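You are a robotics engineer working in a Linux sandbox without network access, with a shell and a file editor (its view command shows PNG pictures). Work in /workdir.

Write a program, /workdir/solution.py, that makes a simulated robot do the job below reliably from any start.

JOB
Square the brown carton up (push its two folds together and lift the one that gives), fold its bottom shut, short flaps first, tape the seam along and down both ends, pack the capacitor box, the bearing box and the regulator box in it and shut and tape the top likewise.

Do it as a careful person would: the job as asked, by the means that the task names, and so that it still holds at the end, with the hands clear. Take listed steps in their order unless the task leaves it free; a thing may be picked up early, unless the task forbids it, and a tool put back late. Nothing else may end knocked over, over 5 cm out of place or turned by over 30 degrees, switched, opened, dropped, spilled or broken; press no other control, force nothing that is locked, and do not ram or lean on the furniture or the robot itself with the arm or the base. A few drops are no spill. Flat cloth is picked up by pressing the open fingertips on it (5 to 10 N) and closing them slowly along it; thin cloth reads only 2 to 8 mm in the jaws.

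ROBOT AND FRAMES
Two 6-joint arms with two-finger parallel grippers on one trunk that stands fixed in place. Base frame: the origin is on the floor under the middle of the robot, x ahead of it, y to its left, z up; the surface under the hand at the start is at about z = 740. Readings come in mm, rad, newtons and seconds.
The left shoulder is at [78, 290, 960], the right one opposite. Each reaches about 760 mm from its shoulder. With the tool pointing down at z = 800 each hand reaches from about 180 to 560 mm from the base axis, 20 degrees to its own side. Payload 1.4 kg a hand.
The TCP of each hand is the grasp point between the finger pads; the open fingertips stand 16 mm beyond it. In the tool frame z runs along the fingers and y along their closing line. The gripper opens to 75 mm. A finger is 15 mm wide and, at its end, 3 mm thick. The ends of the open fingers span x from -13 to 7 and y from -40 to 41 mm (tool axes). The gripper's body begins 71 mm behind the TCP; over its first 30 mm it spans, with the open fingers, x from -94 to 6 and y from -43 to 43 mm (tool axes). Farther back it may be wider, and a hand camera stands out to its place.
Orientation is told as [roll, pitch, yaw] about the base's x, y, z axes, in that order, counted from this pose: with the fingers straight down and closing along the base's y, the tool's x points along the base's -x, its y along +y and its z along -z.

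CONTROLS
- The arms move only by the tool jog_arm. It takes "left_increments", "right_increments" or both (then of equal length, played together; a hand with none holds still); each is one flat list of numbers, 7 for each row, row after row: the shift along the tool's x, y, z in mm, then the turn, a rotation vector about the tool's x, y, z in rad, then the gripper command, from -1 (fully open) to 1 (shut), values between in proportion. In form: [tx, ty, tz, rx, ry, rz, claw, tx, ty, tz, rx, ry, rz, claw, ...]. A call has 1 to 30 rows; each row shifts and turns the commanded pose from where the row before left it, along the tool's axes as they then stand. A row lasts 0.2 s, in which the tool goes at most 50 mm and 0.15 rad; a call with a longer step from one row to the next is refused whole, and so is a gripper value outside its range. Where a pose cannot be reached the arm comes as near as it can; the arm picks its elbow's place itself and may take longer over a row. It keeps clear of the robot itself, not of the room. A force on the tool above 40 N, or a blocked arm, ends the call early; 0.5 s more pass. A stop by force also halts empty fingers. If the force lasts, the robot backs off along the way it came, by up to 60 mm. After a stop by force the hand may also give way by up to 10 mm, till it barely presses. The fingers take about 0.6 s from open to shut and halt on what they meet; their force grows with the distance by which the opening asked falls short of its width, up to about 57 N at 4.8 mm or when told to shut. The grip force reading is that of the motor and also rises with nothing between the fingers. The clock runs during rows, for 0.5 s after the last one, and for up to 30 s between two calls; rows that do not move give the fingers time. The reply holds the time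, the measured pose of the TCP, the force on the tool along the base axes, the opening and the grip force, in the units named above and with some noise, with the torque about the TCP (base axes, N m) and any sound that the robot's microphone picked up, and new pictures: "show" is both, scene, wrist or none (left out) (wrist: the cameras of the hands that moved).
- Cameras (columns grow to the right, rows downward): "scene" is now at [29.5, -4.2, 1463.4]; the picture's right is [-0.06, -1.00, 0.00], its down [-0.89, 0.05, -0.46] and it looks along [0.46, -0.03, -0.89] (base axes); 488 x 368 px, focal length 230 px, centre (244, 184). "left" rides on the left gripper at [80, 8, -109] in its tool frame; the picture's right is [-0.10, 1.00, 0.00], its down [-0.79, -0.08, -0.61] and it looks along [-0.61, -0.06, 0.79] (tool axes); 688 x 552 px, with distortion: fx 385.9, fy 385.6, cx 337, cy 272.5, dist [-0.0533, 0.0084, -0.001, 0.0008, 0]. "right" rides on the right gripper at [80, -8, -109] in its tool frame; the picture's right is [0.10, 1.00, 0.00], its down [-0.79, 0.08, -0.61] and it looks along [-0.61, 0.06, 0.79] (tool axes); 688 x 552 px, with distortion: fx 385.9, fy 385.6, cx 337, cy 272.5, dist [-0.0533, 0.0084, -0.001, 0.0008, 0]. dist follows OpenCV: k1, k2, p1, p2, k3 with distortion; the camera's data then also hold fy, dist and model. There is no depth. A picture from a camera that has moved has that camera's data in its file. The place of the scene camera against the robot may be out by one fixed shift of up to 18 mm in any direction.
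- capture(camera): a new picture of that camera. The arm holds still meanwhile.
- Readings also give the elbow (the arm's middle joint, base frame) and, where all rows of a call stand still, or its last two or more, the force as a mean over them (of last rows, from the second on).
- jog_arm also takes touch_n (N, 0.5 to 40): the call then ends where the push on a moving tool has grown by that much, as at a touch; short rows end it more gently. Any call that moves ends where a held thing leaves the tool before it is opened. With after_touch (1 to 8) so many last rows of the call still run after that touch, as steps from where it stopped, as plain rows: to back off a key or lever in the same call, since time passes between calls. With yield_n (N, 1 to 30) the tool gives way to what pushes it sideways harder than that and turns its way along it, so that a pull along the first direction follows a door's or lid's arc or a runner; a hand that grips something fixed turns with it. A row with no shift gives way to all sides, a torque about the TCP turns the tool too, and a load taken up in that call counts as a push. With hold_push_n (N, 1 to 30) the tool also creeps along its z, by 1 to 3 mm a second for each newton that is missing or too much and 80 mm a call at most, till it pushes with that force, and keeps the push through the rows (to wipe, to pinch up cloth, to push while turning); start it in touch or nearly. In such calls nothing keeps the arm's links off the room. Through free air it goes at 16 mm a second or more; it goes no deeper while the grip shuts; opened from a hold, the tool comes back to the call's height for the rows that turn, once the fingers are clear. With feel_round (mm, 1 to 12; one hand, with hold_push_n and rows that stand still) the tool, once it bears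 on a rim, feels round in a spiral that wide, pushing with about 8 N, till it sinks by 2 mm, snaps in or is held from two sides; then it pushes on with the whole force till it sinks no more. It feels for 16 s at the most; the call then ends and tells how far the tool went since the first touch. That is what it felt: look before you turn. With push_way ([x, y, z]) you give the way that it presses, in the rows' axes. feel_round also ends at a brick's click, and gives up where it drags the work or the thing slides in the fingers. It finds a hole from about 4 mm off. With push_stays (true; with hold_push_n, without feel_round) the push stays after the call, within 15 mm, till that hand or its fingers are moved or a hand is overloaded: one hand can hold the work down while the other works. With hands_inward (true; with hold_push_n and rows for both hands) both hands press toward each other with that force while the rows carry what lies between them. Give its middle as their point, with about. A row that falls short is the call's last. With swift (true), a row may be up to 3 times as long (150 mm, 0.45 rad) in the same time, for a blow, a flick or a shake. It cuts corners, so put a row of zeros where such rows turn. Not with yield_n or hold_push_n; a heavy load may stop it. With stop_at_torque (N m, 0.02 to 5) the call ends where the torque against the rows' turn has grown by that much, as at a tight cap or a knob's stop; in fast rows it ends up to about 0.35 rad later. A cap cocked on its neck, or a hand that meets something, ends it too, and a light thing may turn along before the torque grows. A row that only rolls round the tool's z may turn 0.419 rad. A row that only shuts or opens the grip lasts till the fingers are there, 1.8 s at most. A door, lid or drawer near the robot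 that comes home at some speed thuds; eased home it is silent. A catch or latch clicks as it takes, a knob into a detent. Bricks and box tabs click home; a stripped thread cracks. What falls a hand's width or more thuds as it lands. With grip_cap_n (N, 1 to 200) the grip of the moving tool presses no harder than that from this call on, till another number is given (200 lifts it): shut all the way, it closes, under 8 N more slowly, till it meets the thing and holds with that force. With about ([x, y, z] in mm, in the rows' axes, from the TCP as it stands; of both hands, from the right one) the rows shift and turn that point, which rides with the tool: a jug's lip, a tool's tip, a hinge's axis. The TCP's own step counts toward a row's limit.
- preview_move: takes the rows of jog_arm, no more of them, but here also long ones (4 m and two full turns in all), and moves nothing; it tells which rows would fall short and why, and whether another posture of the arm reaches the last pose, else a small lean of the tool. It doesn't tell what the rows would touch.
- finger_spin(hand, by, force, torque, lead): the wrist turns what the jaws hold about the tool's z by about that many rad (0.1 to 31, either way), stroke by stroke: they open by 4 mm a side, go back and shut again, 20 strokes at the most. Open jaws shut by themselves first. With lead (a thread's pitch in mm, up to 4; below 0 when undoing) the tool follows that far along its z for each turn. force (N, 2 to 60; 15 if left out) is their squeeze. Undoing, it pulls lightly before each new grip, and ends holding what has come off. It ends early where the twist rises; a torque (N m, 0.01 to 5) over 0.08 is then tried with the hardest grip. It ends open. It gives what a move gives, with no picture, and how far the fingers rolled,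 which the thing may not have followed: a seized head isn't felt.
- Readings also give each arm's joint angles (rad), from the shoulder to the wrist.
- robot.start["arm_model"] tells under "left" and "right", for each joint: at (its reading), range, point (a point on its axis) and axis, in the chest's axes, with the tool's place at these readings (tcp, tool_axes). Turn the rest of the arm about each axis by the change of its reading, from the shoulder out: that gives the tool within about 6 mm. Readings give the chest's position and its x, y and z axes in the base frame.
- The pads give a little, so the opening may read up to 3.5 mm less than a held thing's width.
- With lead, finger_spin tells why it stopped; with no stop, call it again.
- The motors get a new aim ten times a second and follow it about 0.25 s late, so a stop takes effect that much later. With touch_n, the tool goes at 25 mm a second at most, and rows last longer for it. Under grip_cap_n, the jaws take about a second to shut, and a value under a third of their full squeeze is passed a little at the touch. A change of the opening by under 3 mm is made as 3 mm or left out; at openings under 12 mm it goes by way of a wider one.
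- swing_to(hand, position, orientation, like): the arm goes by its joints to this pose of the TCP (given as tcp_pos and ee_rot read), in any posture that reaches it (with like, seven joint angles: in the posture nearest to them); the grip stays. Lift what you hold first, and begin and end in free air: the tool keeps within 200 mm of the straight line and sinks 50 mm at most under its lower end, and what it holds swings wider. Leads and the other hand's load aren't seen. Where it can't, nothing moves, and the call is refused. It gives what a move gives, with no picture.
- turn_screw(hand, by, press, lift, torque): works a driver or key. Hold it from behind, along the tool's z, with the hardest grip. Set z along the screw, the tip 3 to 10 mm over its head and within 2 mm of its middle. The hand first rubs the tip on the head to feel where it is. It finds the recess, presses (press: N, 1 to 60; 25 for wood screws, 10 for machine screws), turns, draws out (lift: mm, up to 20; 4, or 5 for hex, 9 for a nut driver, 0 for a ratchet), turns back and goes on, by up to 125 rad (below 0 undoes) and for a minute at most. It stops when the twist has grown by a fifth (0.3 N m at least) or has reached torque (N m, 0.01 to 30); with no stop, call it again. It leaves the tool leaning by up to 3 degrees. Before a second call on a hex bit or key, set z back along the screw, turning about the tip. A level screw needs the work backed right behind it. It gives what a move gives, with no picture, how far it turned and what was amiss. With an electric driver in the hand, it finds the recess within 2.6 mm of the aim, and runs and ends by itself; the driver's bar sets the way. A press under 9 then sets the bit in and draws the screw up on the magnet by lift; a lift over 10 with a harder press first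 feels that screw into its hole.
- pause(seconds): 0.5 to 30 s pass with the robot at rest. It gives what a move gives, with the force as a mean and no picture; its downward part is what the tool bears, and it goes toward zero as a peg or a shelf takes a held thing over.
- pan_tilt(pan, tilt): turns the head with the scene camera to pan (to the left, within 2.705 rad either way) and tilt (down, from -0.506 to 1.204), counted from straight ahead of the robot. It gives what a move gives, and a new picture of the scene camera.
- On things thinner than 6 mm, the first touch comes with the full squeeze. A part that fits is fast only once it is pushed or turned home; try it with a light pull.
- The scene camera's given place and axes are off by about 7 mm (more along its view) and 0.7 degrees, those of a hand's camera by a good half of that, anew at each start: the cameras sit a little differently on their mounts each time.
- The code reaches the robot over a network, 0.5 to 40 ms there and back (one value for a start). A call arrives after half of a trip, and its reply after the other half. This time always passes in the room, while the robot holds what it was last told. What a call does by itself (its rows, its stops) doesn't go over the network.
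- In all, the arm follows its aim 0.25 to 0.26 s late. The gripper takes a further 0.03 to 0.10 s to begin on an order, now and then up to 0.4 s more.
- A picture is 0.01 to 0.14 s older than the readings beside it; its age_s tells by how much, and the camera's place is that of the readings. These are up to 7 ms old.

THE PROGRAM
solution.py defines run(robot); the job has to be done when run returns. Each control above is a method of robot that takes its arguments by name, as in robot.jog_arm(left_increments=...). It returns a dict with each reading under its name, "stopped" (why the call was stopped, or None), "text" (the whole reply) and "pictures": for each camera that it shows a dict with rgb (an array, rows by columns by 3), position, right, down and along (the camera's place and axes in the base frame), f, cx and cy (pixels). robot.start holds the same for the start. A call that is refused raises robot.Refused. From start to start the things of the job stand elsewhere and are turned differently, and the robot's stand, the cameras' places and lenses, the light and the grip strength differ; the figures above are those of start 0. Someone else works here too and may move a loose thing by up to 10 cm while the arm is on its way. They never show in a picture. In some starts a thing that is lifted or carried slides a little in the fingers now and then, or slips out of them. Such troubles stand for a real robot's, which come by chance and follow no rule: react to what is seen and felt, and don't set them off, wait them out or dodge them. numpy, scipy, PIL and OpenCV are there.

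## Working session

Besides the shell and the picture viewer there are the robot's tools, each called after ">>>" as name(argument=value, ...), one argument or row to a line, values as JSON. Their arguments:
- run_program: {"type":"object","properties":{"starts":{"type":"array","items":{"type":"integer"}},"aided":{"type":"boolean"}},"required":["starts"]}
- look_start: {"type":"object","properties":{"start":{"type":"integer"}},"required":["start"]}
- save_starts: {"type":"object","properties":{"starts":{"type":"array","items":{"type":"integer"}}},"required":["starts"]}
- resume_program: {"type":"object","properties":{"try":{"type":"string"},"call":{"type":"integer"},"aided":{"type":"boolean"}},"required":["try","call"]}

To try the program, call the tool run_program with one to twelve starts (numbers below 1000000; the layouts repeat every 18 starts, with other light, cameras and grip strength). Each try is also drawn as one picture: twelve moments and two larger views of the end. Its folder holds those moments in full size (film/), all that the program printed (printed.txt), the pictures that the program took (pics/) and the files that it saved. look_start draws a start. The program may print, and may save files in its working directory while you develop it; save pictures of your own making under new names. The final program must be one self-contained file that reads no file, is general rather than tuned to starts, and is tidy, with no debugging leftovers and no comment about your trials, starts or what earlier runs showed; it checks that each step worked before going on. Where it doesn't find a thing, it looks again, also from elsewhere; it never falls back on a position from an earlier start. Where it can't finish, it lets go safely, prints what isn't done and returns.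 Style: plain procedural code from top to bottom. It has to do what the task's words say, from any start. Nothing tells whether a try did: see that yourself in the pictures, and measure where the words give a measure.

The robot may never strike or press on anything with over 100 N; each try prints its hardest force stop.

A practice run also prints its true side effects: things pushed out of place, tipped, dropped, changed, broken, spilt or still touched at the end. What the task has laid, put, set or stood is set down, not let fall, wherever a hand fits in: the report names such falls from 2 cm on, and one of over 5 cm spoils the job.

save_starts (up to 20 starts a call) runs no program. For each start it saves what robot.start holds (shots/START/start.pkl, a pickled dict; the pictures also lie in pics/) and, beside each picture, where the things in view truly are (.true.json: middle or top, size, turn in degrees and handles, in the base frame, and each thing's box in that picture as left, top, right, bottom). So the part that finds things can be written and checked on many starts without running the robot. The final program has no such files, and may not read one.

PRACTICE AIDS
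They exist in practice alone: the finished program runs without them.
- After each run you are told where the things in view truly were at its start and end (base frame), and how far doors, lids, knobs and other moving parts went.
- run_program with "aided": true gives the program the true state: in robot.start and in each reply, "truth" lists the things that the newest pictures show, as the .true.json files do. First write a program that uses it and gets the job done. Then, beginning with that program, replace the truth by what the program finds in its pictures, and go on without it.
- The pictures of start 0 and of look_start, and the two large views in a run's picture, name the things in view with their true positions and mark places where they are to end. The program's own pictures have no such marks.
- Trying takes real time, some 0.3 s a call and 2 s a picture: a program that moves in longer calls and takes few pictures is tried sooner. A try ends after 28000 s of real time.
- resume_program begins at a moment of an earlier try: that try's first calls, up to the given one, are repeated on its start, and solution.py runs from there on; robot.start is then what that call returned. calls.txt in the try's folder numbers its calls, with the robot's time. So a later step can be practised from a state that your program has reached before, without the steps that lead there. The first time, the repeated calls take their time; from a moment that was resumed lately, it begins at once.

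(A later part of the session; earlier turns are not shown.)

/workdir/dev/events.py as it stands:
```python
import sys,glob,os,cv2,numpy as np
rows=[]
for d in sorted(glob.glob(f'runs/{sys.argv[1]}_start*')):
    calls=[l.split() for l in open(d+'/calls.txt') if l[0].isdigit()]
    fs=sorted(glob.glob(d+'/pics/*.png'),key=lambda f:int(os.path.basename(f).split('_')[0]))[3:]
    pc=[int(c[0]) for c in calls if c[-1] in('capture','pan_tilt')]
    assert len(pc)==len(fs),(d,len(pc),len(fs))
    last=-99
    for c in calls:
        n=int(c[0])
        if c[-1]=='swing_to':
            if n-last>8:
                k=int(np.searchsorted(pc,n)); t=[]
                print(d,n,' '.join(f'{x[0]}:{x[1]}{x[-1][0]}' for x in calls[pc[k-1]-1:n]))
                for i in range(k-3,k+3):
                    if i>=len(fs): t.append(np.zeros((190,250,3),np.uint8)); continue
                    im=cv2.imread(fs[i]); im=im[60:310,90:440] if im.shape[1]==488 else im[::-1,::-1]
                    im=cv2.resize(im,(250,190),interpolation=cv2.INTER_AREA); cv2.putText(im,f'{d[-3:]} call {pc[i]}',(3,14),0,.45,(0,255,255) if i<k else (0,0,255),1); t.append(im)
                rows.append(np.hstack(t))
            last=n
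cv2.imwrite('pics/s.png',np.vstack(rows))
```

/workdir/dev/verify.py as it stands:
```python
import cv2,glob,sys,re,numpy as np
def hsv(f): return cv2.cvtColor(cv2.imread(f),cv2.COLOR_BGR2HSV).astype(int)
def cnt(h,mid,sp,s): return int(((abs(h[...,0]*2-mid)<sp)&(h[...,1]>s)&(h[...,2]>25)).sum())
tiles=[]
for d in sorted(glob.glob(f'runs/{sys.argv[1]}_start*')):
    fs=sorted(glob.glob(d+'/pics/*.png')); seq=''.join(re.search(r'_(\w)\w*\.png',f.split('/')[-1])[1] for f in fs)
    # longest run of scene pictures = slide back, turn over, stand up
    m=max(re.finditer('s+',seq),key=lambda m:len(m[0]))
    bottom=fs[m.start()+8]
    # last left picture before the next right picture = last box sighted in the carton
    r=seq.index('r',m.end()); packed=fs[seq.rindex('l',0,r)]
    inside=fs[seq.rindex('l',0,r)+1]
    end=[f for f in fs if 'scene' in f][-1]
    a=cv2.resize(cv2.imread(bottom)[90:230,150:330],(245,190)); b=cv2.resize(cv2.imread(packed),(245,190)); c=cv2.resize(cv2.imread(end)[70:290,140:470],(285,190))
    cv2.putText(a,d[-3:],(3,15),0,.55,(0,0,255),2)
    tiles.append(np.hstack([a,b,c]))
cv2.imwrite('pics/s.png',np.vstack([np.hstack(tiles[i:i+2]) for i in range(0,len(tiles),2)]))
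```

>>> run_program(
  starts=[341,342,343,344,345,346,347,348,349,350,351,352],
)

```text
start 341: the program ran to its end; ended at 933 s after 620 calls; force stops 0; side effects: none; picture: runs/182_start341/film.png
truly, at the start (base frame, mm): brown carton middle [290.0, -25.0, 742.0], turned -90.0 degrees; capacitor box middle [392.0, 158.0, 758.0], turned -68.0 degrees; brown carton inside top [245.0, -25.0, 818.0], turned -90.0 degrees; bearing box middle [414.0, 297.0, 754.0], turned 44.0 degrees; regulator box middle [501.0, 176.0, 762.0], turned 169.0 degrees; brown carton back wall middle [290.0, -175.0, 751.0], turned to 178.0 degrees (shut 90.0, open 0.0); brown carton back top flap middle [379.0, -175.0, 751.0], turned to 0.0 degrees (shut 90.0, open 0.0); brown carton front top flap middle [379.0, -25.0, 742.0], turned to 0.0 degrees (shut 90.0, open 0.0); brown carton left wall middle [290.0, 10.0, 748.0], turned to 2.0 degrees (shut 90.0, open 0.0); brown carton left top flap middle [375.0, 10.0, 748.0], turned to 0.0 degrees (shut 90.0, open 0.0); brown carton back bottom flap middle [201.0, -175.0, 751.0], turned to 0.0 degrees (shut 90.0, open 0.0); brown carton front bottom flap middle [201.0, -25.0, 742.0], turned to 0.0 degrees (shut 90.0, open 0.0); brown carton left bottom flap middle [205.0, 10.0, 748.0], turned to 0.0 degrees (shut 90.0, open 0.0); carton leaflet middle [669.0, -100.0, 873.0], turned -90.0 degrees; red tape gun middle [304.0, -466.0, 769.0], turned 10.0 degrees
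truly, at the end (base frame, mm): brown carton middle [506.0, -65.0, 792.0], turned -88.0 degrees; red tape gun middle [303.0, -474.0, 769.0], turned 7.0 degrees; brown carton left wall middle [425.0, 40.0, 792.0], turned to 87.4 degrees (shut 90.0, open 0.0); brown carton left top flap middle [428.0, 3.0, 836.0], turned to 94.2 degrees (shut 90.0, open 0.0)
truly, parts that move: brown carton back wall turns from 90 (shut) to 0 (open) degrees: 178 at the start, 45.3 to 178 on the way, 92.6 at the end; brown carton back top flap turns from 90 (shut) to 0 (open) degrees: 0 at the start, -3.4 to 90.5 on the way, 90.4 at the end; brown carton front top flap turns from 90 (shut) to 0 (open) degrees: 0 at the start, -5.9 to 90.4 on the way, 90.4 at the end; brown carton left wall turns from 90 (shut) to 0 (open) degrees: 2 at the start, 2 to 134.7 on the way, 87.4 at the end; brown carton left top flap turns from 90 (shut) to 0 (open) degrees: 0 at the start, -0.3 to 172 on the way, 94.2 at the end; brown carton back bottom flap turns from 90 (shut) to 0 (open) degrees: 0 at the start, -5.9 to 90.3 on the way, 90 at the end; brown carton front bottom flap turns from 90 (shut) to 0 (open) degrees: 0 at the start, -4 to 90.4 on the way, 90 at the end; brown carton left bottom flap turns from 90 (shut) to 0 (open) degrees: 0 at the start, 0 to 172 on the way, 91.8 at the end
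The carton is packed, shut and taped.

start 342: the program ran to its end; ended at 998 s after 645 calls; force stops 0; side effects: none; picture: runs/182_start342/film.png
truly, at the start (base frame, mm): brown carton middle [332.0, -89.0, 742.0], turned -85.0 degrees; capacitor box middle [369.0, 84.0, 758.0], turned -72.0 degrees; brown carton inside top [288.0, -93.0, 818.0], turned -85.0 degrees; bearing box middle [536.0, 183.0, 754.0], turned 44.0 degrees; regulator box middle [416.0, 187.0, 762.0], turned 102.0 degrees; brown carton left wall middle [329.0, -54.0, 748.0], turned to 2.0 degrees (shut 90.0, open 0.0); brown carton left bottom flap middle [245.0, -62.0, 748.0], turned to 0.0 degrees (shut 90.0, open 0.0); brown carton front bottom flap middle [244.0, -97.0, 742.0], turned to 0.0 degrees (shut 90.0, open 0.0); brown carton left top flap middle [414.0, -46.0, 748.0], turned to 0.0 degrees (shut 90.0, open 0.0); brown carton front top flap middle [421.0, -81.0, 742.0], turned to 0.0 degrees (shut 90.0, open 0.0); brown carton back wall middle [346.0, -238.0, 751.0], turned to 178.0 degrees (shut 90.0, open 0.0); brown carton back bottom flap middle [257.0, -246.0, 751.0], turned to 0.0 degrees (shut 90.0, open 0.0); brown carton back top flap middle [434.0, -230.0, 751.0], turned to 0.0 degrees (shut 90.0, open 0.0); red tape gun middle [426.0, -434.0, 769.0], turned 14.0 degrees
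truly, at the end (base frame, mm): brown carton middle [504.0, -66.0, 792.0], turned -88.0 degrees; red tape gun middle [435.0, -438.0, 769.0], turned 9.0 degrees; brown carton left wall middle [423.0, 39.0, 792.0], turned to 87.4 degrees (shut 90.0, open 0.0); brown carton left top flap middle [426.0, 1.0, 838.0], turned to 91.0 degrees (shut 90.0, open 0.0)
truly, parts that move: brown carton left wall turns from 90 (shut) to 0 (open) degrees: 2 at the start, 2 to 134.5 on the way, 87.4 at the end; brown carton left bottom flap turns from 90 (shut) to 0 (open) degrees: 0 at the start, 0 to 172 on the way, 89.7 at the end; brown carton front bottom flap turns from 90 (shut) to 0 (open) degrees: 0 at the start, -5.3 to 90.3 on the way, 90 at the end; brown carton left top flap turns from 90 (shut) to 0 (open) degrees: 0 at the start, -1.8 to 172 on the way, 91 at the end; brown carton front top flap turns from 90 (shut) to 0 (open) degrees: 0 at the start, -5.5 to 90.3 on the way, 90.3 at the end; brown carton back wall turns from 90 (shut) to 0 (open) degrees: 178 at the start, 45.5 to 178 on the way, 92.6 at the end; brown carton back bottom flap turns from 90 (shut) to 0 (open) degrees: 0 at the start, -9.9 to 90.3 on the way, 90 at the end; brown carton back top flap turns from 90 (shut) to 0 (open) degrees: 0 at the start, -6.4 to 90.4 on the way, 90.4 at the end
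The carton is packed, shut and taped.

start 343: the program ran to its end; ended at 957 s after 652 calls; force stops 0; side effects: none; picture: runs/182_start343/film.png
truly, at the start (base frame, mm): brown carton middle [445.0, -152.0, 742.0], turned -88.0 degrees; capacitor box middle [353.0, 257.0, 758.0], turned 151.0 degrees; brown carton inside top [401.0, -153.0, 818.0], turned -88.0 degrees; bearing box middle [486.0, 185.0, 754.0], turned -122.0 degrees; regulator box middle [378.0, 42.0, 762.0], turned 155.0 degrees; brown carton left bottom flap middle [359.0, -119.0, 748.0], turned to 0.0 degrees (shut 90.0, open 0.0); brown carton front bottom flap middle [356.0, -155.0, 742.0], turned to 0.0 degrees (shut 90.0, open 0.0); brown carton left wall middle [444.0, -116.0, 748.0], turned to 2.0 degrees (shut 90.0, open 0.0); brown carton back bottom flap middle [361.0, -304.0, 751.0], turned to 0.0 degrees (shut 90.0, open 0.0); brown carton back wall middle [450.0, -301.0, 751.0], turned to 178.0 degrees (shut 90.0, open 0.0); brown carton left top flap middle [529.0, -114.0, 748.0], turned to 0.0 degrees (shut 90.0, open 0.0); brown carton front top flap middle [534.0, -149.0, 742.0], turned to 0.0 degrees (shut 90.0, open 0.0); brown carton back top flap middle [539.0, -298.0, 751.0], turned to 0.0 degrees (shut 90.0, open 0.0)
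truly, at the end (base frame, mm): brown carton middle [519.0, -74.0, 792.0], turned -89.0 degrees; red tape gun middle [478.0, -519.0, 769.0], turned 11.0 degrees; brown carton left wall middle [440.0, 34.0, 792.0], turned to 88.2 degrees (shut 90.0, open 0.0)
truly, parts that move: brown carton left bottom flap turns from 90 (shut) to 0 (open) degrees: 0 at the start, 0 to 167.7 on the way, 89.7 at the end; brown carton front bottom flap turns from 90 (shut) to 0 (open) degrees: 0 at the start, -8 to 90.3 on the way, 90.1 at the end; brown carton left wall turns from 90 (shut) to 0 (open) degrees: 2 at the start, 2 to 135 on the way, 88.2 at the end; brown carton back bottom flap turns from 90 (shut) to 0 (open) degrees: 0 at the start, -5.4 to 90.4 on the way, 90 at the end; brown carton back wall turns from 90 (shut) to 0 (open) degrees: 178 at the start, 45 to 178 on the way, 91.8 at the end; brown carton left top flap turns from 90 (shut) to 0 (open) degrees: 0 at the start, 0 to 165.8 on the way, 91.4 at the end; brown carton front top flap turns from 90 (shut) to 0 (open) degrees: 0 at the start, -4.7 to 90.1 on the way, 90.1 at the end; brown carton back top flap turns from 90 (shut) to 0 (open) degrees: 0 at the start, -6.4 to 90.5 on the way, 90.4 at the end
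The carton is packed, shut and taped.

start 344: the program ran to its end; ended at 935 s after 610 calls; force stops 0; side effects: none; picture: runs/182_start344/film.png
truly, at the start (base frame, mm): brown carton middle [472.0, -201.0, 742.0], turned -88.0 degrees; capacitor box middle [511.0, -22.0, 758.0], turned 82.0 degrees; brown carton inside top [428.0, -202.0, 818.0], turned -88.0 degrees; bearing box middle [266.0, 55.0, 754.0], turned 83.0 degrees; regulator box middle [365.0, -45.0, 762.0], turned -175.0 degrees; brown carton back bottom flap middle [388.0, -353.0, 751.0], turned to 0.0 degrees (shut 90.0, open 0.0); brown carton front bottom flap middle [384.0, -203.0, 742.0], turned to 0.0 degrees (shut 90.0, open 0.0); brown carton left bottom flap middle [386.0, -168.0, 748.0], turned to 0.0 degrees (shut 90.0, open 0.0); brown carton back wall middle [476.0, -351.0, 751.0], turned to 178.0 degrees (shut 90.0, open 0.0); brown carton left wall middle [471.0, -166.0, 748.0], turned to 2.0 degrees (shut 90.0, open 0.0); brown carton back top flap middle [565.0, -348.0, 751.0], turned to 0.0 degrees (shut 90.0, open 0.0); brown carton front top flap middle [561.0, -198.0, 742.0], turned to 0.0 degrees (shut 90.0, open 0.0); brown carton left top flap middle [556.0, -163.0, 748.0], turned to 0.0 degrees (shut 90.0, open 0.0); red tape gun middle [414.0, -621.0, 769.0], turned 24.0 degrees
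truly, at the end (base frame, mm): brown carton middle [509.0, -77.0, 792.0], turned -90.0 degrees; red tape gun middle [411.0, -612.0, 769.0], turned 29.0 degrees; brown carton left wall middle [433.0, 33.0, 792.0], turned to 88.0 degrees (shut 90.0, open 0.0)
truly, parts that move: brown carton back bottom flap turns from 90 (shut) to 0 (open) degrees: 0 at the start, -3.8 to 90.4 on the way, 90.2 at the end; brown carton front bottom flap turns from 90 (shut) to 0 (open) degrees: 0 at the start, -8.6 to 90.5 on the way, 90.1 at the end; brown carton left bottom flap turns from 90 (shut) to 0 (open) degrees: 0 at the start, 0 to 172 on the way, 89.7 at the end; brown carton back wall turns from 90 (shut) to 0 (open) degrees: 178 at the start, 45 to 178 on the way, 92 at the end; brown carton left wall turns from 90 (shut) to 0 (open) degrees: 2 at the start, 2 to 135 on the way, 88 at the end; brown carton back top flap turns from 90 (shut) to 0 (open) degrees: 0 at the start, -8.8 to 90.5 on the way, 90.4 at the end; brown carton front top flap turns from 90 (shut) to 0 (open) degrees: 0 at the start, -3.9 to 90.1 on the way, 90.1 at the end; brown carton left top flap turns from 90 (shut) to 0 (open) degrees: 0 at the start, -2.5 to 172 on the way, 90.9 at the end
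The carton is packed, shut and taped.

start 345: the program ran to its end; ended at 900 s after 619 calls; force stops 0; side effects: none; picture: runs/182_start345/film.png
truly, at the start (base frame, mm): capacitor box middle [516.0, -5.0, 758.0], turned 11.0 degrees; brown carton inside top [482.0, -195.0, 818.0], turned -103.0 degrees; bearing box middle [303.0, -87.0, 754.0], turned 14.0 degrees; regulator box middle [454.0, 195.0, 762.0], turned -26.0 degrees; brown carton back bottom flap middle [405.0, -331.0, 751.0], turned to 0.0 degrees (shut 90.0, open 0.0); brown carton right bottom flap middle [400.0, -366.0, 744.0], turned to -0.0 degrees (shut 90.0, open 0.0); brown carton front bottom flap middle [439.0, -185.0, 742.0], turned to 0.0 degrees (shut 90.0, open 0.0); brown carton left bottom flap middle [451.0, -152.0, 748.0], turned to 0.0 degrees (shut 90.0, open 0.0); brown carton back wall middle [491.0, -351.0, 751.0], turned to 178.0 degrees (shut 90.0, open 0.0); brown carton left wall middle [533.0, -171.0, 748.0], turned to 2.0 degrees (shut 90.0, open 0.0); brown carton back top flap middle [578.0, -372.0, 751.0], turned to 0.0 degrees (shut 90.0, open 0.0); brown carton front top flap middle [612.0, -226.0, 742.0], turned to 0.0 degrees (shut 90.0, open 0.0); brown carton left top flap middle [616.0, -191.0, 748.0], turned to 0.0 degrees (shut 90.0, open 0.0); red tape gun middle [472.0, -609.0, 769.0], turned -7.0 degrees
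truly, at the end (base frame, mm): brown carton middle [510.0, -69.0, 792.0], turned -90.0 degrees; red tape gun middle [468.0, -615.0, 769.0], turned -6.0 degrees; brown carton left wall middle [433.0, 40.0, 792.0], turned to 87.4 degrees (shut 90.0, open 0.0); brown carton left top flap middle [435.0, 2.0, 838.0], turned to 91.3 degrees (shut 90.0, open 0.0)
truly, parts that move: brown carton back bottom flap turns from 90 (shut) to 0 (open) degrees: 0 at the start, -5 to 90.5 on the way, 90 at the end; brown carton right bottom flap turns from 90 (shut) to 0 (open) degrees: -0 at the start, -0 to 172 on the way, 89.7 at the end; brown carton front bottom flap turns from 90 (shut) to 0 (open) degrees: 0 at the start, -7.2 to 90.4 on the way, 90 at the end; brown carton left bottom flap turns from 90 (shut) to 0 (open) degrees: 0 at the start, 0 to 172 on the way, 89.7 at the end; brown carton back wall turns from 90 (shut) to 0 (open) degrees: 178 at the start, 45 to 178 on the way, 92.6 at the end; brown carton left wall turns from 90 (shut) to 0 (open) degrees: 2 at the start, 2 to 135 on the way, 87.4 at the end; brown carton back top flap turns from 90 (shut) to 0 (open) degrees: 0 at the start, -6.7 to 90.5 on the way, 90.4 at the end; brown carton front top flap turns from 90 (shut) to 0 (open) degrees: 0 at the start, -5.8 to 90.4 on the way, 90.3 at the end
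The carton is packed, shut and taped.

start 346: the program ran to its end; ended at 974 s after 650 calls; force stops 0; side effects: none; picture: runs/182_start346/film.png
truly, at the start (base frame, mm): brown carton middle [440.0, -175.0, 742.0], turned -90.0 degrees; capacitor box middle [302.0, -25.0, 758.0], turned -4.0 degrees; brown carton inside top [395.0, -175.0, 818.0], turned -90.0 degrees; bearing box middle [430.0, 42.0, 754.0], turned 141.0 degrees; regulator box middle [361.0, 126.0, 762.0], turned -96.0 degrees; brown carton back bottom flap middle [351.0, -325.0, 751.0], turned to 0.0 degrees (shut 90.0, open 0.0); brown carton front bottom flap middle [351.0, -175.0, 742.0], turned to 0.0 degrees (shut 90.0, open 0.0); brown carton left bottom flap middle [355.0, -140.0, 748.0], turned to 0.0 degrees (shut 90.0, open 0.0); brown carton back wall middle [440.0, -325.0, 751.0], turned to 178.0 degrees (shut 90.0, open 0.0); brown carton left wall middle [440.0, -140.0, 748.0], turned to 2.0 degrees (shut 90.0, open 0.0); brown carton back top flap middle [529.0, -325.0, 751.0], turned to 0.0 degrees (shut 90.0, open 0.0); brown carton front top flap middle [529.0, -175.0, 742.0], turned to 0.0 degrees (shut 90.0, open 0.0); brown carton left top flap middle [525.0, -140.0, 748.0], turned to 0.0 degrees (shut 90.0, open 0.0); red tape gun middle [454.0, -616.0, 769.0], turned 10.0 degrees
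truly, at the end (base frame, mm): brown carton middle [509.0, -64.0, 792.0], turned -90.0 degrees; red tape gun middle [454.0, -617.0, 769.0], turned 12.0 degrees; brown carton left wall middle [431.0, 44.0, 792.0], turned to 87.4 degrees (shut 90.0, open 0.0); brown carton left top flap middle [433.0, 6.0, 834.0], turned to 97.4 degrees (shut 90.0, open 0.0)
truly, parts that move: brown carton back bottom flap turns from 90 (shut) to 0 (open) degrees: 0 at the start, -5.2 to 90.3 on the way, 90 at the end; brown carton front bottom flap turns from 90 (shut) to 0 (open) degrees: 0 at the start, -5.6 to 90.4 on the way, 90 at the end; brown carton left bottom flap turns from 90 (shut) to 0 (open) degrees: 0 at the start, 0 to 172 on the way, 91.2 at the end; brown carton back wall turns from 90 (shut) to 0 (open) degrees: 178 at the start, 45 to 178 on the way, 92.6 at the end; brown carton left wall turns from 90 (shut) to 0 (open) degrees: 2 at the start, 2 to 135 on the way, 87.4 at the end; brown carton back top flap turns from 90 (shut) to 0 (open) degrees: 0 at the start, -5.1 to 90.5 on the way, 90.4 at the end; brown carton front top flap turns from 90 (shut) to 0 (open) degrees: 0 at the start, -5.8 to 90.5 on the way, 90.5 at the end; brown carton left top flap turns from 90 (shut) to 0 (open) degrees: 0 at the start, -1.5 to 172 on the way, 97.4 at the end
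The carton is packed, shut and taped.

start 347: the program ran to its end; ended at 1039 s after 711 calls; force stops 0; side effects: none; picture: runs/182_start347/film.png
truly, at the start (base frame, mm): brown carton middle [459.0, -12.0, 742.0], turned -102.0 degrees; capacitor box middle [323.0, 314.0, 758.0], turned -18.0 degrees; brown carton inside top [415.0, -3.0, 818.0], turned -102.0 degrees; bearing box middle [310.0, 151.0, 754.0], turned 96.0 degrees; regulator box middle [514.0, 247.0, 762.0], turned 131.0 degrees; brown carton back bottom flap middle [342.0, -141.0, 751.0], turned to 0.0 degrees (shut 90.0, open 0.0); brown carton front bottom flap middle [372.0, 5.0, 742.0], turned to 0.0 degrees (shut 90.0, open 0.0); brown carton left bottom flap middle [383.0, 39.0, 748.0], turned to 0.0 degrees (shut 90.0, open 0.0); brown carton back wall middle [429.0, -159.0, 751.0], turned to 178.0 degrees (shut 90.0, open 0.0); brown carton left wall middle [466.0, 22.0, 748.0], turned to 2.0 degrees (shut 90.0, open 0.0); brown carton back top flap middle [516.0, -177.0, 751.0], turned to 0.0 degrees (shut 90.0, open 0.0); brown carton front top flap middle [546.0, -30.0, 742.0], turned to 0.0 degrees (shut 90.0, open 0.0); brown carton left top flap middle [549.0, 5.0, 748.0], turned to 0.0 degrees (shut 90.0, open 0.0)
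truly, at the end (base frame, mm): brown carton middle [516.0, -59.0, 792.0], turned -86.0 degrees; red tape gun middle [527.0, -472.0, 769.0], turned 9.0 degrees; brown carton left wall middle [432.0, 44.0, 792.0], turned to 87.4 degrees (shut 90.0, open 0.0); brown carton left top flap middle [436.0, 6.0, 834.0], turned to 97.5 degrees (shut 90.0, open 0.0)
truly, parts that move: brown carton back bottom flap turns from 90 (shut) to 0 (open) degrees: 0 at the start, -6.7 to 90.6 on the way, 90 at the end; brown carton front bottom flap turns from 90 (shut) to 0 (open) degrees: 0 at the start, -3 to 90.5 on the way, 90 at the end; brown carton left bottom flap turns from 90 (shut) to 0 (open) degrees: 0 at the start, 0 to 172 on the way, 93.8 at the end; brown carton back wall turns from 90 (shut) to 0 (open) degrees: 178 at the start, 45 to 178 on the way, 92.6 at the end; brown carton left wall turns from 90 (shut) to 0 (open) degrees: 2 at the start, 2 to 135 on the way, 87.4 at the end; brown carton back top flap turns from 90 (shut) to 0 (open) degrees: 0 at the start, -3.2 to 90.5 on the way, 90.4 at the end; brown carton front top flap turns from 90 (shut) to 0 (open) degrees: 0 at the start, -6.5 to 90.5 on the way, 90.5 at the end; brown carton left top flap turns from 90 (shut) to 0 (open) degrees: 0 at the start, -1.7 to 172 on the way, 97.5 at the end
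The carton is packed, shut and taped.

start 348: the program ran to its end; ended at 966 s after 647 calls; force stops 0; side effects: none; picture: runs/182_start348/film.png
truly, at the start (base frame, mm): brown carton middle [375.0, -150.0, 742.0], turned -81.0 degrees; capacitor box middle [348.0, 160.0, 758.0], turned -73.0 degrees; brown carton inside top [331.0, -157.0, 818.0], turned -81.0 degrees; bearing box middle [414.0, 45.0, 754.0], turned 22.0 degrees; regulator box middle [502.0, 148.0, 762.0], turned 177.0 degrees; brown carton left bottom flap middle [285.0, -129.0, 748.0], turned to 0.0 degrees (shut 90.0, open 0.0); brown carton front bottom flap middle [287.0, -164.0, 742.0], turned to 0.0 degrees (shut 90.0, open 0.0); brown carton left wall middle [369.0, -115.0, 748.0], turned to 2.0 degrees (shut 90.0, open 0.0); brown carton back bottom flap middle [311.0, -312.0, 751.0], turned to 0.0 degrees (shut 90.0, open 0.0); brown carton left top flap middle [453.0, -101.0, 748.0], turned to 0.0 degrees (shut 90.0, open 0.0); brown carton back wall middle [399.0, -298.0, 751.0], turned to 178.0 degrees (shut 90.0, open 0.0); brown carton front top flap middle [463.0, -135.0, 742.0], turned to 0.0 degrees (shut 90.0, open 0.0); brown carton back top flap middle [487.0, -283.0, 751.0], turned to 0.0 degrees (shut 90.0, open 0.0); carton leaflet middle [707.0, -111.0, 873.0], turned -91.0 degrees
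truly, at the end (base frame, mm): brown carton middle [510.0, -65.0, 792.0], turned -88.0 degrees; brown carton left wall middle [430.0, 41.0, 792.0], turned to 87.4 degrees (shut 90.0, open 0.0); red tape gun middle [544.0, -606.0, 769.0], turned 16.0 degrees; brown carton left top flap middle [433.0, 3.0, 836.0], turned to 95.1 degrees (shut 90.0, open 0.0)
truly, parts that move: brown carton left bottom flap turns from 90 (shut) to 0 (open) degrees: 0 at the start, 0 to 172 on the way, 91.4 at the end; brown carton front bottom flap turns from 90 (shut) to 0 (open) degrees: 0 at the start, -8.5 to 90.4 on the way, 90 at the end; brown carton left wall turns from 90 (shut) to 0 (open) degrees: 2 at the start, 2 to 135 on the way, 87.4 at the end; brown carton back bottom flap turns from 90 (shut) to 0 (open) degrees: 0 at the start, -6.2 to 90.4 on the way, 90 at the end; brown carton left top flap turns from 90 (shut) to 0 (open) degrees: 0 at the start, -1.1 to 172 on the way, 95.1 at the end; brown carton back wall turns from 90 (shut) to 0 (open) degrees: 178 at the start, 45 to 178 on the way, 92.6 at the end; brown carton front top flap turns from 90 (shut) to 0 (open) degrees: 0 at the start, -6.3 to 90.4 on the way, 90.4 at the end; brown carton back top flap turns from 90 (shut) to 0 (open) degrees: 0 at the start, -6.9 to 90.4 on the way, 90.3 at the end
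The carton is packed, shut and taped.

start 349: the program ran to its end; ended at 936 s after 634 calls; force stops 0; side effects: none; picture: runs/182_start349/film.png
truly, at the start (base frame, mm): brown carton middle [340.0, -215.0, 742.0], turned -99.0 degrees; capacitor box middle [398.0, 137.0, 758.0], turned -139.0 degrees; brown carton inside top [296.0, -208.0, 818.0], turned -99.0 degrees; bearing box middle [274.0, 27.0, 754.0], turned -77.0 degrees; regulator box middle [506.0, 126.0, 762.0], turned 81.0 degrees; brown carton left wall middle [346.0, -180.0, 748.0], turned to 2.0 degrees (shut 90.0, open 0.0); brown carton left bottom flap middle [262.0, -166.0, 748.0], turned to 0.0 degrees (shut 90.0, open 0.0); brown carton front bottom flap middle [253.0, -200.0, 742.0], turned to 0.0 degrees (shut 90.0, open 0.0); brown carton left top flap middle [430.0, -194.0, 748.0], turned to 0.0 degrees (shut 90.0, open 0.0); brown carton front top flap middle [428.0, -229.0, 742.0], turned to 0.0 degrees (shut 90.0, open 0.0); brown carton back wall middle [316.0, -363.0, 751.0], turned to 178.0 degrees (shut 90.0, open 0.0); brown carton back bottom flap middle [228.0, -348.0, 751.0], turned to 0.0 degrees (shut 90.0, open 0.0); brown carton back top flap middle [404.0, -377.0, 751.0], turned to 0.0 degrees (shut 90.0, open 0.0); carton leaflet middle [719.0, -250.0, 873.0], turned -90.0 degrees; red tape gun middle [354.0, -616.0, 769.0], turned 10.0 degrees
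truly, at the end (base frame, mm): brown carton middle [511.0, -63.0, 792.0], turned -87.0 degrees; red tape gun middle [357.0, -623.0, 769.0], turned 9.0 degrees; brown carton left wall middle [429.0, 41.0, 792.0], turned to 87.4 degrees (shut 90.0, open 0.0); brown carton left top flap middle [432.0, 3.0, 839.0], turned to 90.7 degrees (shut 90.0, open 0.0)
truly, parts that move: brown carton left wall turns from 90 (shut) to 0 (open) degrees: 2 at the start, 2 to 133.5 on the way, 87.4 at the end; brown carton left bottom flap turns from 90 (shut) to 0 (open) degrees: 0 at the start, 0 to 171.4 on the way, 89.7 at the end; brown carton front bottom flap turns from 90 (shut) to 0 (open) degrees: 0 at the start, -5.3 to 90.3 on the way, 90 at the end; brown carton left top flap turns from 90 (shut) to 0 (open) degrees: 0 at the start, -0.6 to 169.2 on the way, 90.7 at the end; brown carton front top flap turns from 90 (shut) to 0 (open) degrees: 0 at the start, -5.3 to 90.4 on the way, 90.3 at the end; brown carton back wall turns from 90 (shut) to 0 (open) degrees: 178 at the start, 46.5 to 178 on the way, 92.6 at the end; brown carton back bottom flap turns from 90 (shut) to 0 (open) degrees: 0 at the start, -5.9 to 90.5 on the way, 90 at the end; brown carton back top flap turns from 90 (shut) to 0 (open) degrees: 0 at the start, -4 to 90.4 on the way, 90.4 at the end
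The carton is packed, shut and taped.

start 350: the program ran to its end; ended at 928 s after 616 calls; force stops 0; side effects: none; picture: runs/182_start350/film.png
truly, at the start (base frame, mm): capacitor box middle [351.0, -29.0, 758.0], turned 142.0 degrees; brown carton inside top [496.0, -183.0, 818.0], turned -103.0 degrees; bearing box middle [372.0, 69.0, 754.0], turned 58.0 degrees; regulator box middle [543.0, 102.0, 762.0], turned -100.0 degrees; brown carton back bottom flap middle [418.0, -319.0, 751.0], turned to 0.0 degrees (shut 90.0, open 0.0); brown carton front bottom flap middle [453.0, -173.0, 742.0], turned to 0.0 degrees (shut 90.0, open 0.0); brown carton left bottom flap middle [464.0, -140.0, 748.0], turned to 0.0 degrees (shut 90.0, open 0.0); brown carton right bottom flap middle [414.0, -354.0, 744.0], turned to -0.0 degrees (shut 90.0, open 0.0); brown carton back wall middle [505.0, -339.0, 751.0], turned to 178.0 degrees (shut 90.0, open 0.0); brown carton left wall middle [547.0, -159.0, 748.0], turned to 2.0 degrees (shut 90.0, open 0.0); brown carton back top flap middle [591.0, -360.0, 751.0], turned to 0.0 degrees (shut 90.0, open 0.0); brown carton front top flap middle [626.0, -214.0, 742.0], turned to 0.0 degrees (shut 90.0, open 0.0); brown carton left top flap middle [630.0, -179.0, 748.0], turned to 0.0 degrees (shut 90.0, open 0.0)
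truly, at the end (base frame, mm): brown carton middle [518.0, -74.0, 792.0], turned -91.0 degrees; brown carton left wall middle [442.0, 36.0, 792.0], turned to 88.0 degrees (shut 90.0, open 0.0)
truly, parts that move: brown carton back bottom flap turns from 90 (shut) to 0 (open) degrees: 0 at the start, -2.5 to 90.3 on the way, 90.1 at the end; brown carton front bottom flap turns from 90 (shut) to 0 (open) degrees: 0 at the start, -11 to 90.3 on the way, 90.1 at the end; brown carton left bottom flap turns from 90 (shut) to 0 (open) degrees: 0 at the start, 0 to 166.3 on the way, 89.7 at the end; brown carton right bottom flap turns from 90 (shut) to 0 (open) degrees: -0 at the start, -0.2 to 149.1 on the way, 89.7 at the end; brown carton back wall turns from 90 (shut) to 0 (open) degrees: 178 at the start, 45 to 178 on the way, 92 at the end; brown carton left wall turns from 90 (shut) to 0 (open) degrees: 2 at the start, 2 to 135 on the way, 88 at the end; brown carton back top flap turns from 90 (shut) to 0 (open) degrees: 0 at the start, -8.6 to 90.4 on the way, 90.4 at the end; brown carton front top flap turns from 90 (shut) to 0 (open) degrees: 0 at the start, -2.9 to 90.3 on the way, 90.3 at the end
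The carton is packed, shut and taped.

start 351: the program ran to its end; ended at 919 s after 620 calls; force stops 0; side effects: none; picture: runs/182_start351/film.png
truly, at the start (base frame, mm): brown carton middle [476.0, -199.0, 742.0], turned -76.0 degrees; capacitor box middle [268.0, -6.0, 758.0], turned -163.0 degrees; brown carton inside top [433.0, -210.0, 818.0], turned -76.0 degrees; bearing box middle [277.0, -84.0, 754.0], turned -130.0 degrees; regulator box middle [531.0, 12.0, 762.0], turned -88.0 degrees; brown carton front bottom flap middle [390.0, -221.0, 742.0], turned to 0.0 degrees (shut 90.0, open 0.0); brown carton back bottom flap middle [428.0, -366.0, 751.0], turned to 0.0 degrees (shut 90.0, open 0.0); brown carton left bottom flap middle [385.0, -186.0, 748.0], turned to 0.0 degrees (shut 90.0, open 0.0); brown carton back wall middle [514.0, -344.0, 751.0], turned to 178.0 degrees (shut 90.0, open 0.0); brown carton left wall middle [467.0, -165.0, 748.0], turned to 2.0 degrees (shut 90.0, open 0.0); brown carton front top flap middle [562.0, -177.0, 742.0], turned to 0.0 degrees (shut 90.0, open 0.0); brown carton left top flap middle [550.0, -144.0, 748.0], turned to 0.0 degrees (shut 90.0, open 0.0); brown carton back top flap middle [600.0, -322.0, 751.0], turned to 0.0 degrees (shut 90.0, open 0.0); red tape gun middle [365.0, -667.0, 769.0], turned 16.0 degrees
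truly, at the end (base frame, mm): brown carton middle [512.0, -66.0, 792.0], turned -89.0 degrees; red tape gun middle [368.0, -668.0, 769.0], turned 16.0 degrees; brown carton left wall middle [433.0, 42.0, 792.0], turned to 88.1 degrees (shut 90.0, open 0.0); brown carton left top flap middle [435.0, 4.0, 836.0], turned to 94.7 degrees (shut 90.0, open 0.0)
truly, parts that move: brown carton front bottom flap turns from 90 (shut) to 0 (open) degrees: 0 at the start, -7.1 to 90.5 on the way, 90.2 at the end; brown carton back bottom flap turns from 90 (shut) to 0 (open) degrees: 0 at the start, -7.5 to 90.4 on the way, 90 at the end; brown carton left bottom flap turns from 90 (shut) to 0 (open) degrees: 0 at the start, 0 to 172 on the way, 91.1 at the end; brown carton back wall turns from 90 (shut) to 0 (open) degrees: 178 at the start, 45 to 178 on the way, 91.9 at the end; brown carton left wall turns from 90 (shut) to 0 (open) degrees: 2 at the start, 2 to 135 on the way, 88.1 at the end; brown carton front top flap turns from 90 (shut) to 0 (open) degrees: 0 at the start, -4.7 to 90.5 on the way, 90.5 at the end; brown carton left top flap turns from 90 (shut) to 0 (open) degrees: 0 at the start, -3.5 to 172 on the way, 94.7 at the end; brown carton back top flap turns from 90 (shut) to 0 (open) degrees: 0 at the start, -7 to 90.4 on the way, 90.3 at the end
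The carton is packed, shut and taped.

start 352: the program ran to its end; ended at 965 s after 647 calls; force stops 0; side effects: none; picture: runs/182_start352/film.png
truly, at the start (base frame, mm): brown carton middle [290.0, -125.0, 742.0], turned -90.0 degrees; capacitor box middle [424.0, 26.0, 758.0], turned -12.0 degrees; brown carton inside top [245.0, -125.0, 818.0], turned -90.0 degrees; bearing box middle [283.0, 155.0, 754.0], turned -90.0 degrees; regulator box middle [427.0, 170.0, 762.0], turned -36.0 degrees; brown carton front top flap middle [379.0, -125.0, 742.0], turned to 0.0 degrees (shut 90.0, open 0.0); brown carton back top flap middle [379.0, -275.0, 751.0], turned to 0.0 degrees (shut 90.0, open 0.0); brown carton left top flap middle [375.0, -90.0, 748.0], turned to 0.0 degrees (shut 90.0, open 0.0); brown carton back wall middle [290.0, -275.0, 751.0], turned to 178.0 degrees (shut 90.0, open 0.0); brown carton left wall middle [290.0, -90.0, 748.0], turned to 2.0 degrees (shut 90.0, open 0.0); brown carton front bottom flap middle [201.0, -125.0, 742.0], turned to 0.0 degrees (shut 90.0, open 0.0); brown carton left bottom flap middle [205.0, -90.0, 748.0], turned to 0.0 degrees (shut 90.0, open 0.0); brown carton back bottom flap middle [201.0, -275.0, 751.0], turned to 0.0 degrees (shut 90.0, open 0.0); carton leaflet middle [669.0, -200.0, 873.0], turned -90.0 degrees; red tape gun middle [304.0, -566.0, 769.0], turned 10.0 degrees
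truly, at the end (base frame, mm): brown carton middle [508.0, -74.0, 792.0], turned -89.0 degrees; red tape gun middle [301.0, -568.0, 769.0], turned 15.0 degrees; brown carton left wall middle [429.0, 35.0, 792.0], turned to 89.3 degrees (shut 90.0, open 0.0)
truly, parts that move: brown carton front top flap turns from 90 (shut) to 0 (open) degrees: 0 at the start, -3.1 to 90.4 on the way, 90.3 at the end; brown carton back top flap turns from 90 (shut) to 0 (open) degrees: 0 at the start, -8.8 to 90.6 on the way, 90.6 at the end; brown carton left top flap turns from 90 (shut) to 0 (open) degrees: 0 at the start, 0 to 172 on the way, 93.9 at the end; brown carton back wall turns from 90 (shut) to 0 (open) degrees: 178 at the start, 45 to 178 on the way, 90.7 at the end; brown carton left wall turns from 90 (shut) to 0 (open) degrees: 2 at the start, 2 to 135 on the way, 89.3 at the end; brown carton front bottom flap turns from 90 (shut) to 0 (open) degrees: 0 at the start, -12.2 to 90.6 on the way, 90.2 at the end; brown carton left bottom flap turns from 90 (shut) to 0 (open) degrees: 0 at the start, 0 to 172 on the way, 91 at the end; brown carton back bottom flap turns from 90 (shut) to 0 (open) degrees: 0 at the start, -3.8 to 90.2 on the way, 90 at the end
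The carton is packed, shut and taped.
```

```bash
cd /workdir; cp dev/final_181.py solution.py; python3 - <<'EOF'
import cv2,glob,numpy as np
T=[]
for d in sorted(glob.glob('runs/182_start*')):
    t=np.hstack([cv2.resize(cv2.imread(sorted(glob.glob(f'{d}/pics/*_{h}.png'))[-1]),(180,144),interpolation=cv2.INTER_AREA) for h in ('left','right')])
    t=(255*(t/255.)**0.7).astype(np.uint8)
    cv2.putText(t,d[-3:],(3,15),0,.55,(0,0,255),2); T.append(t)
cv2.imwrite('pics/e.png',np.vstack([np.hstack(T[i:i+4]) for i in (0,4,8)]))
EOF
python3 dev/verify.py 182; python3 -c "
import cv2; cv2.imwrite('pics/v.png',cv2.resize(cv2.imread('pics/s.png'),None,fx=.75,fy=.75,interpolation=cv2.INTER_AREA))"; python3 dev/events.py 182 | cut -c1-60
```

```text
runs/182_start347 440 430:618.5c 431:621.1j 432:623.6j 433:6
runs/182_start347 600 590:862.0c 591:863.5j 592:864.2j 593:8
```

View /workdir/pics/e.png

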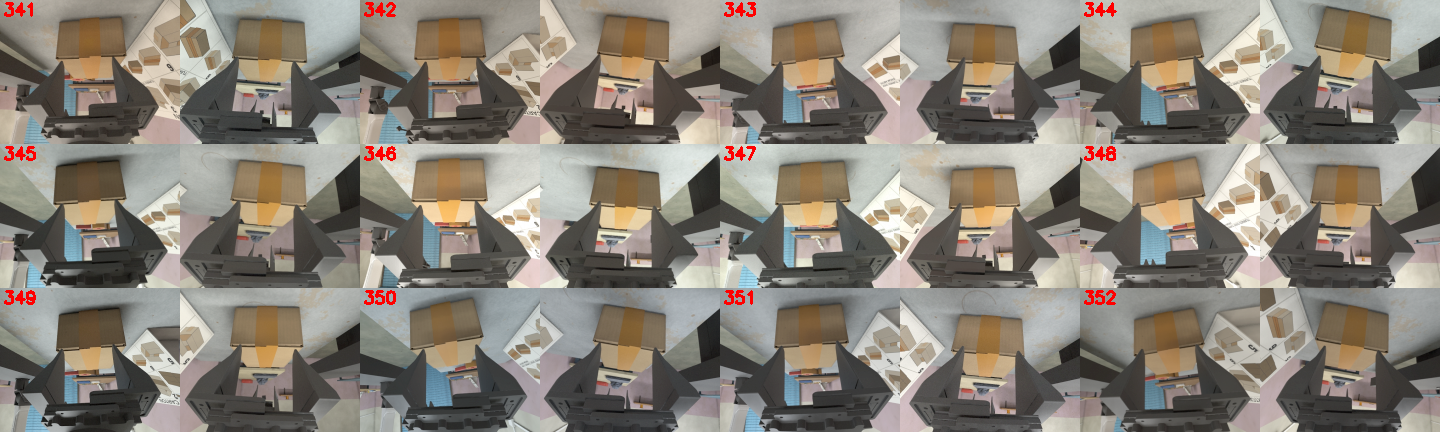

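View /workdir/pics/v.png

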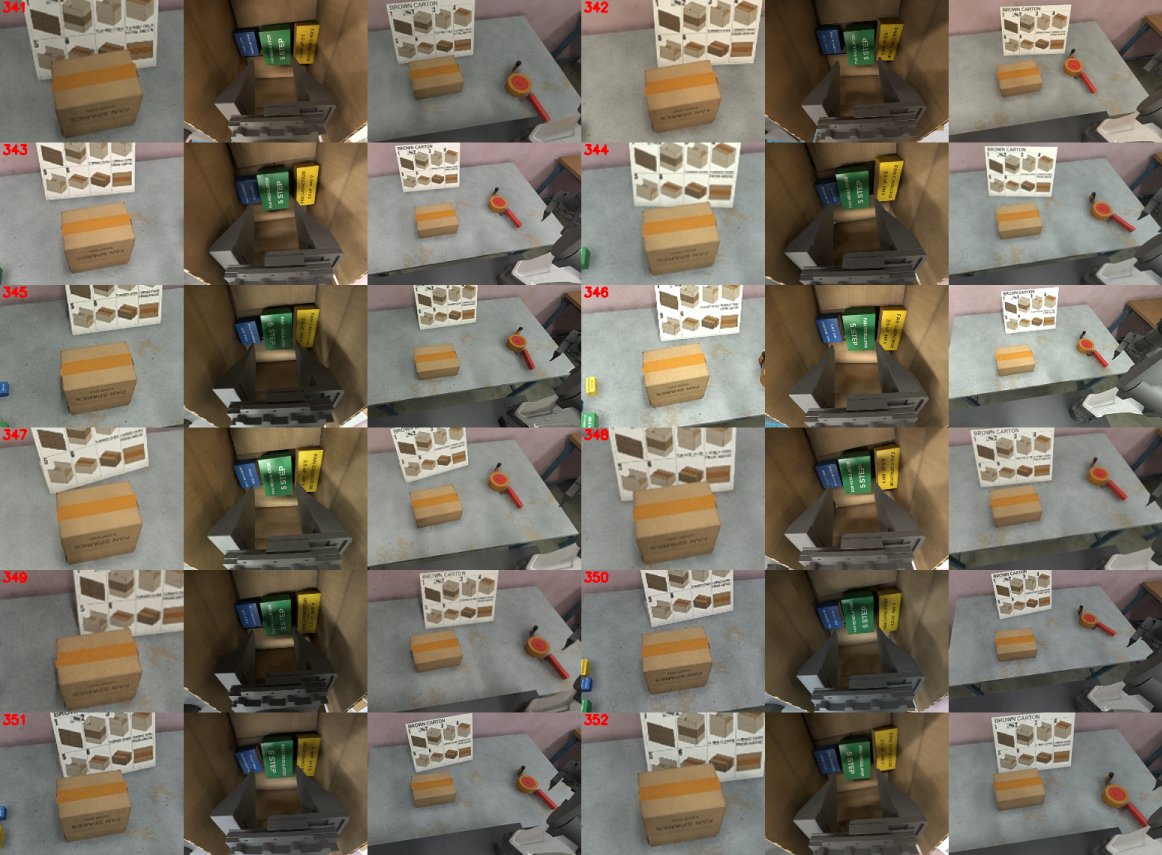

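```bash
cd /workdir; cmp solution.py dev/final_181.py && echo same
```

```text
same
```

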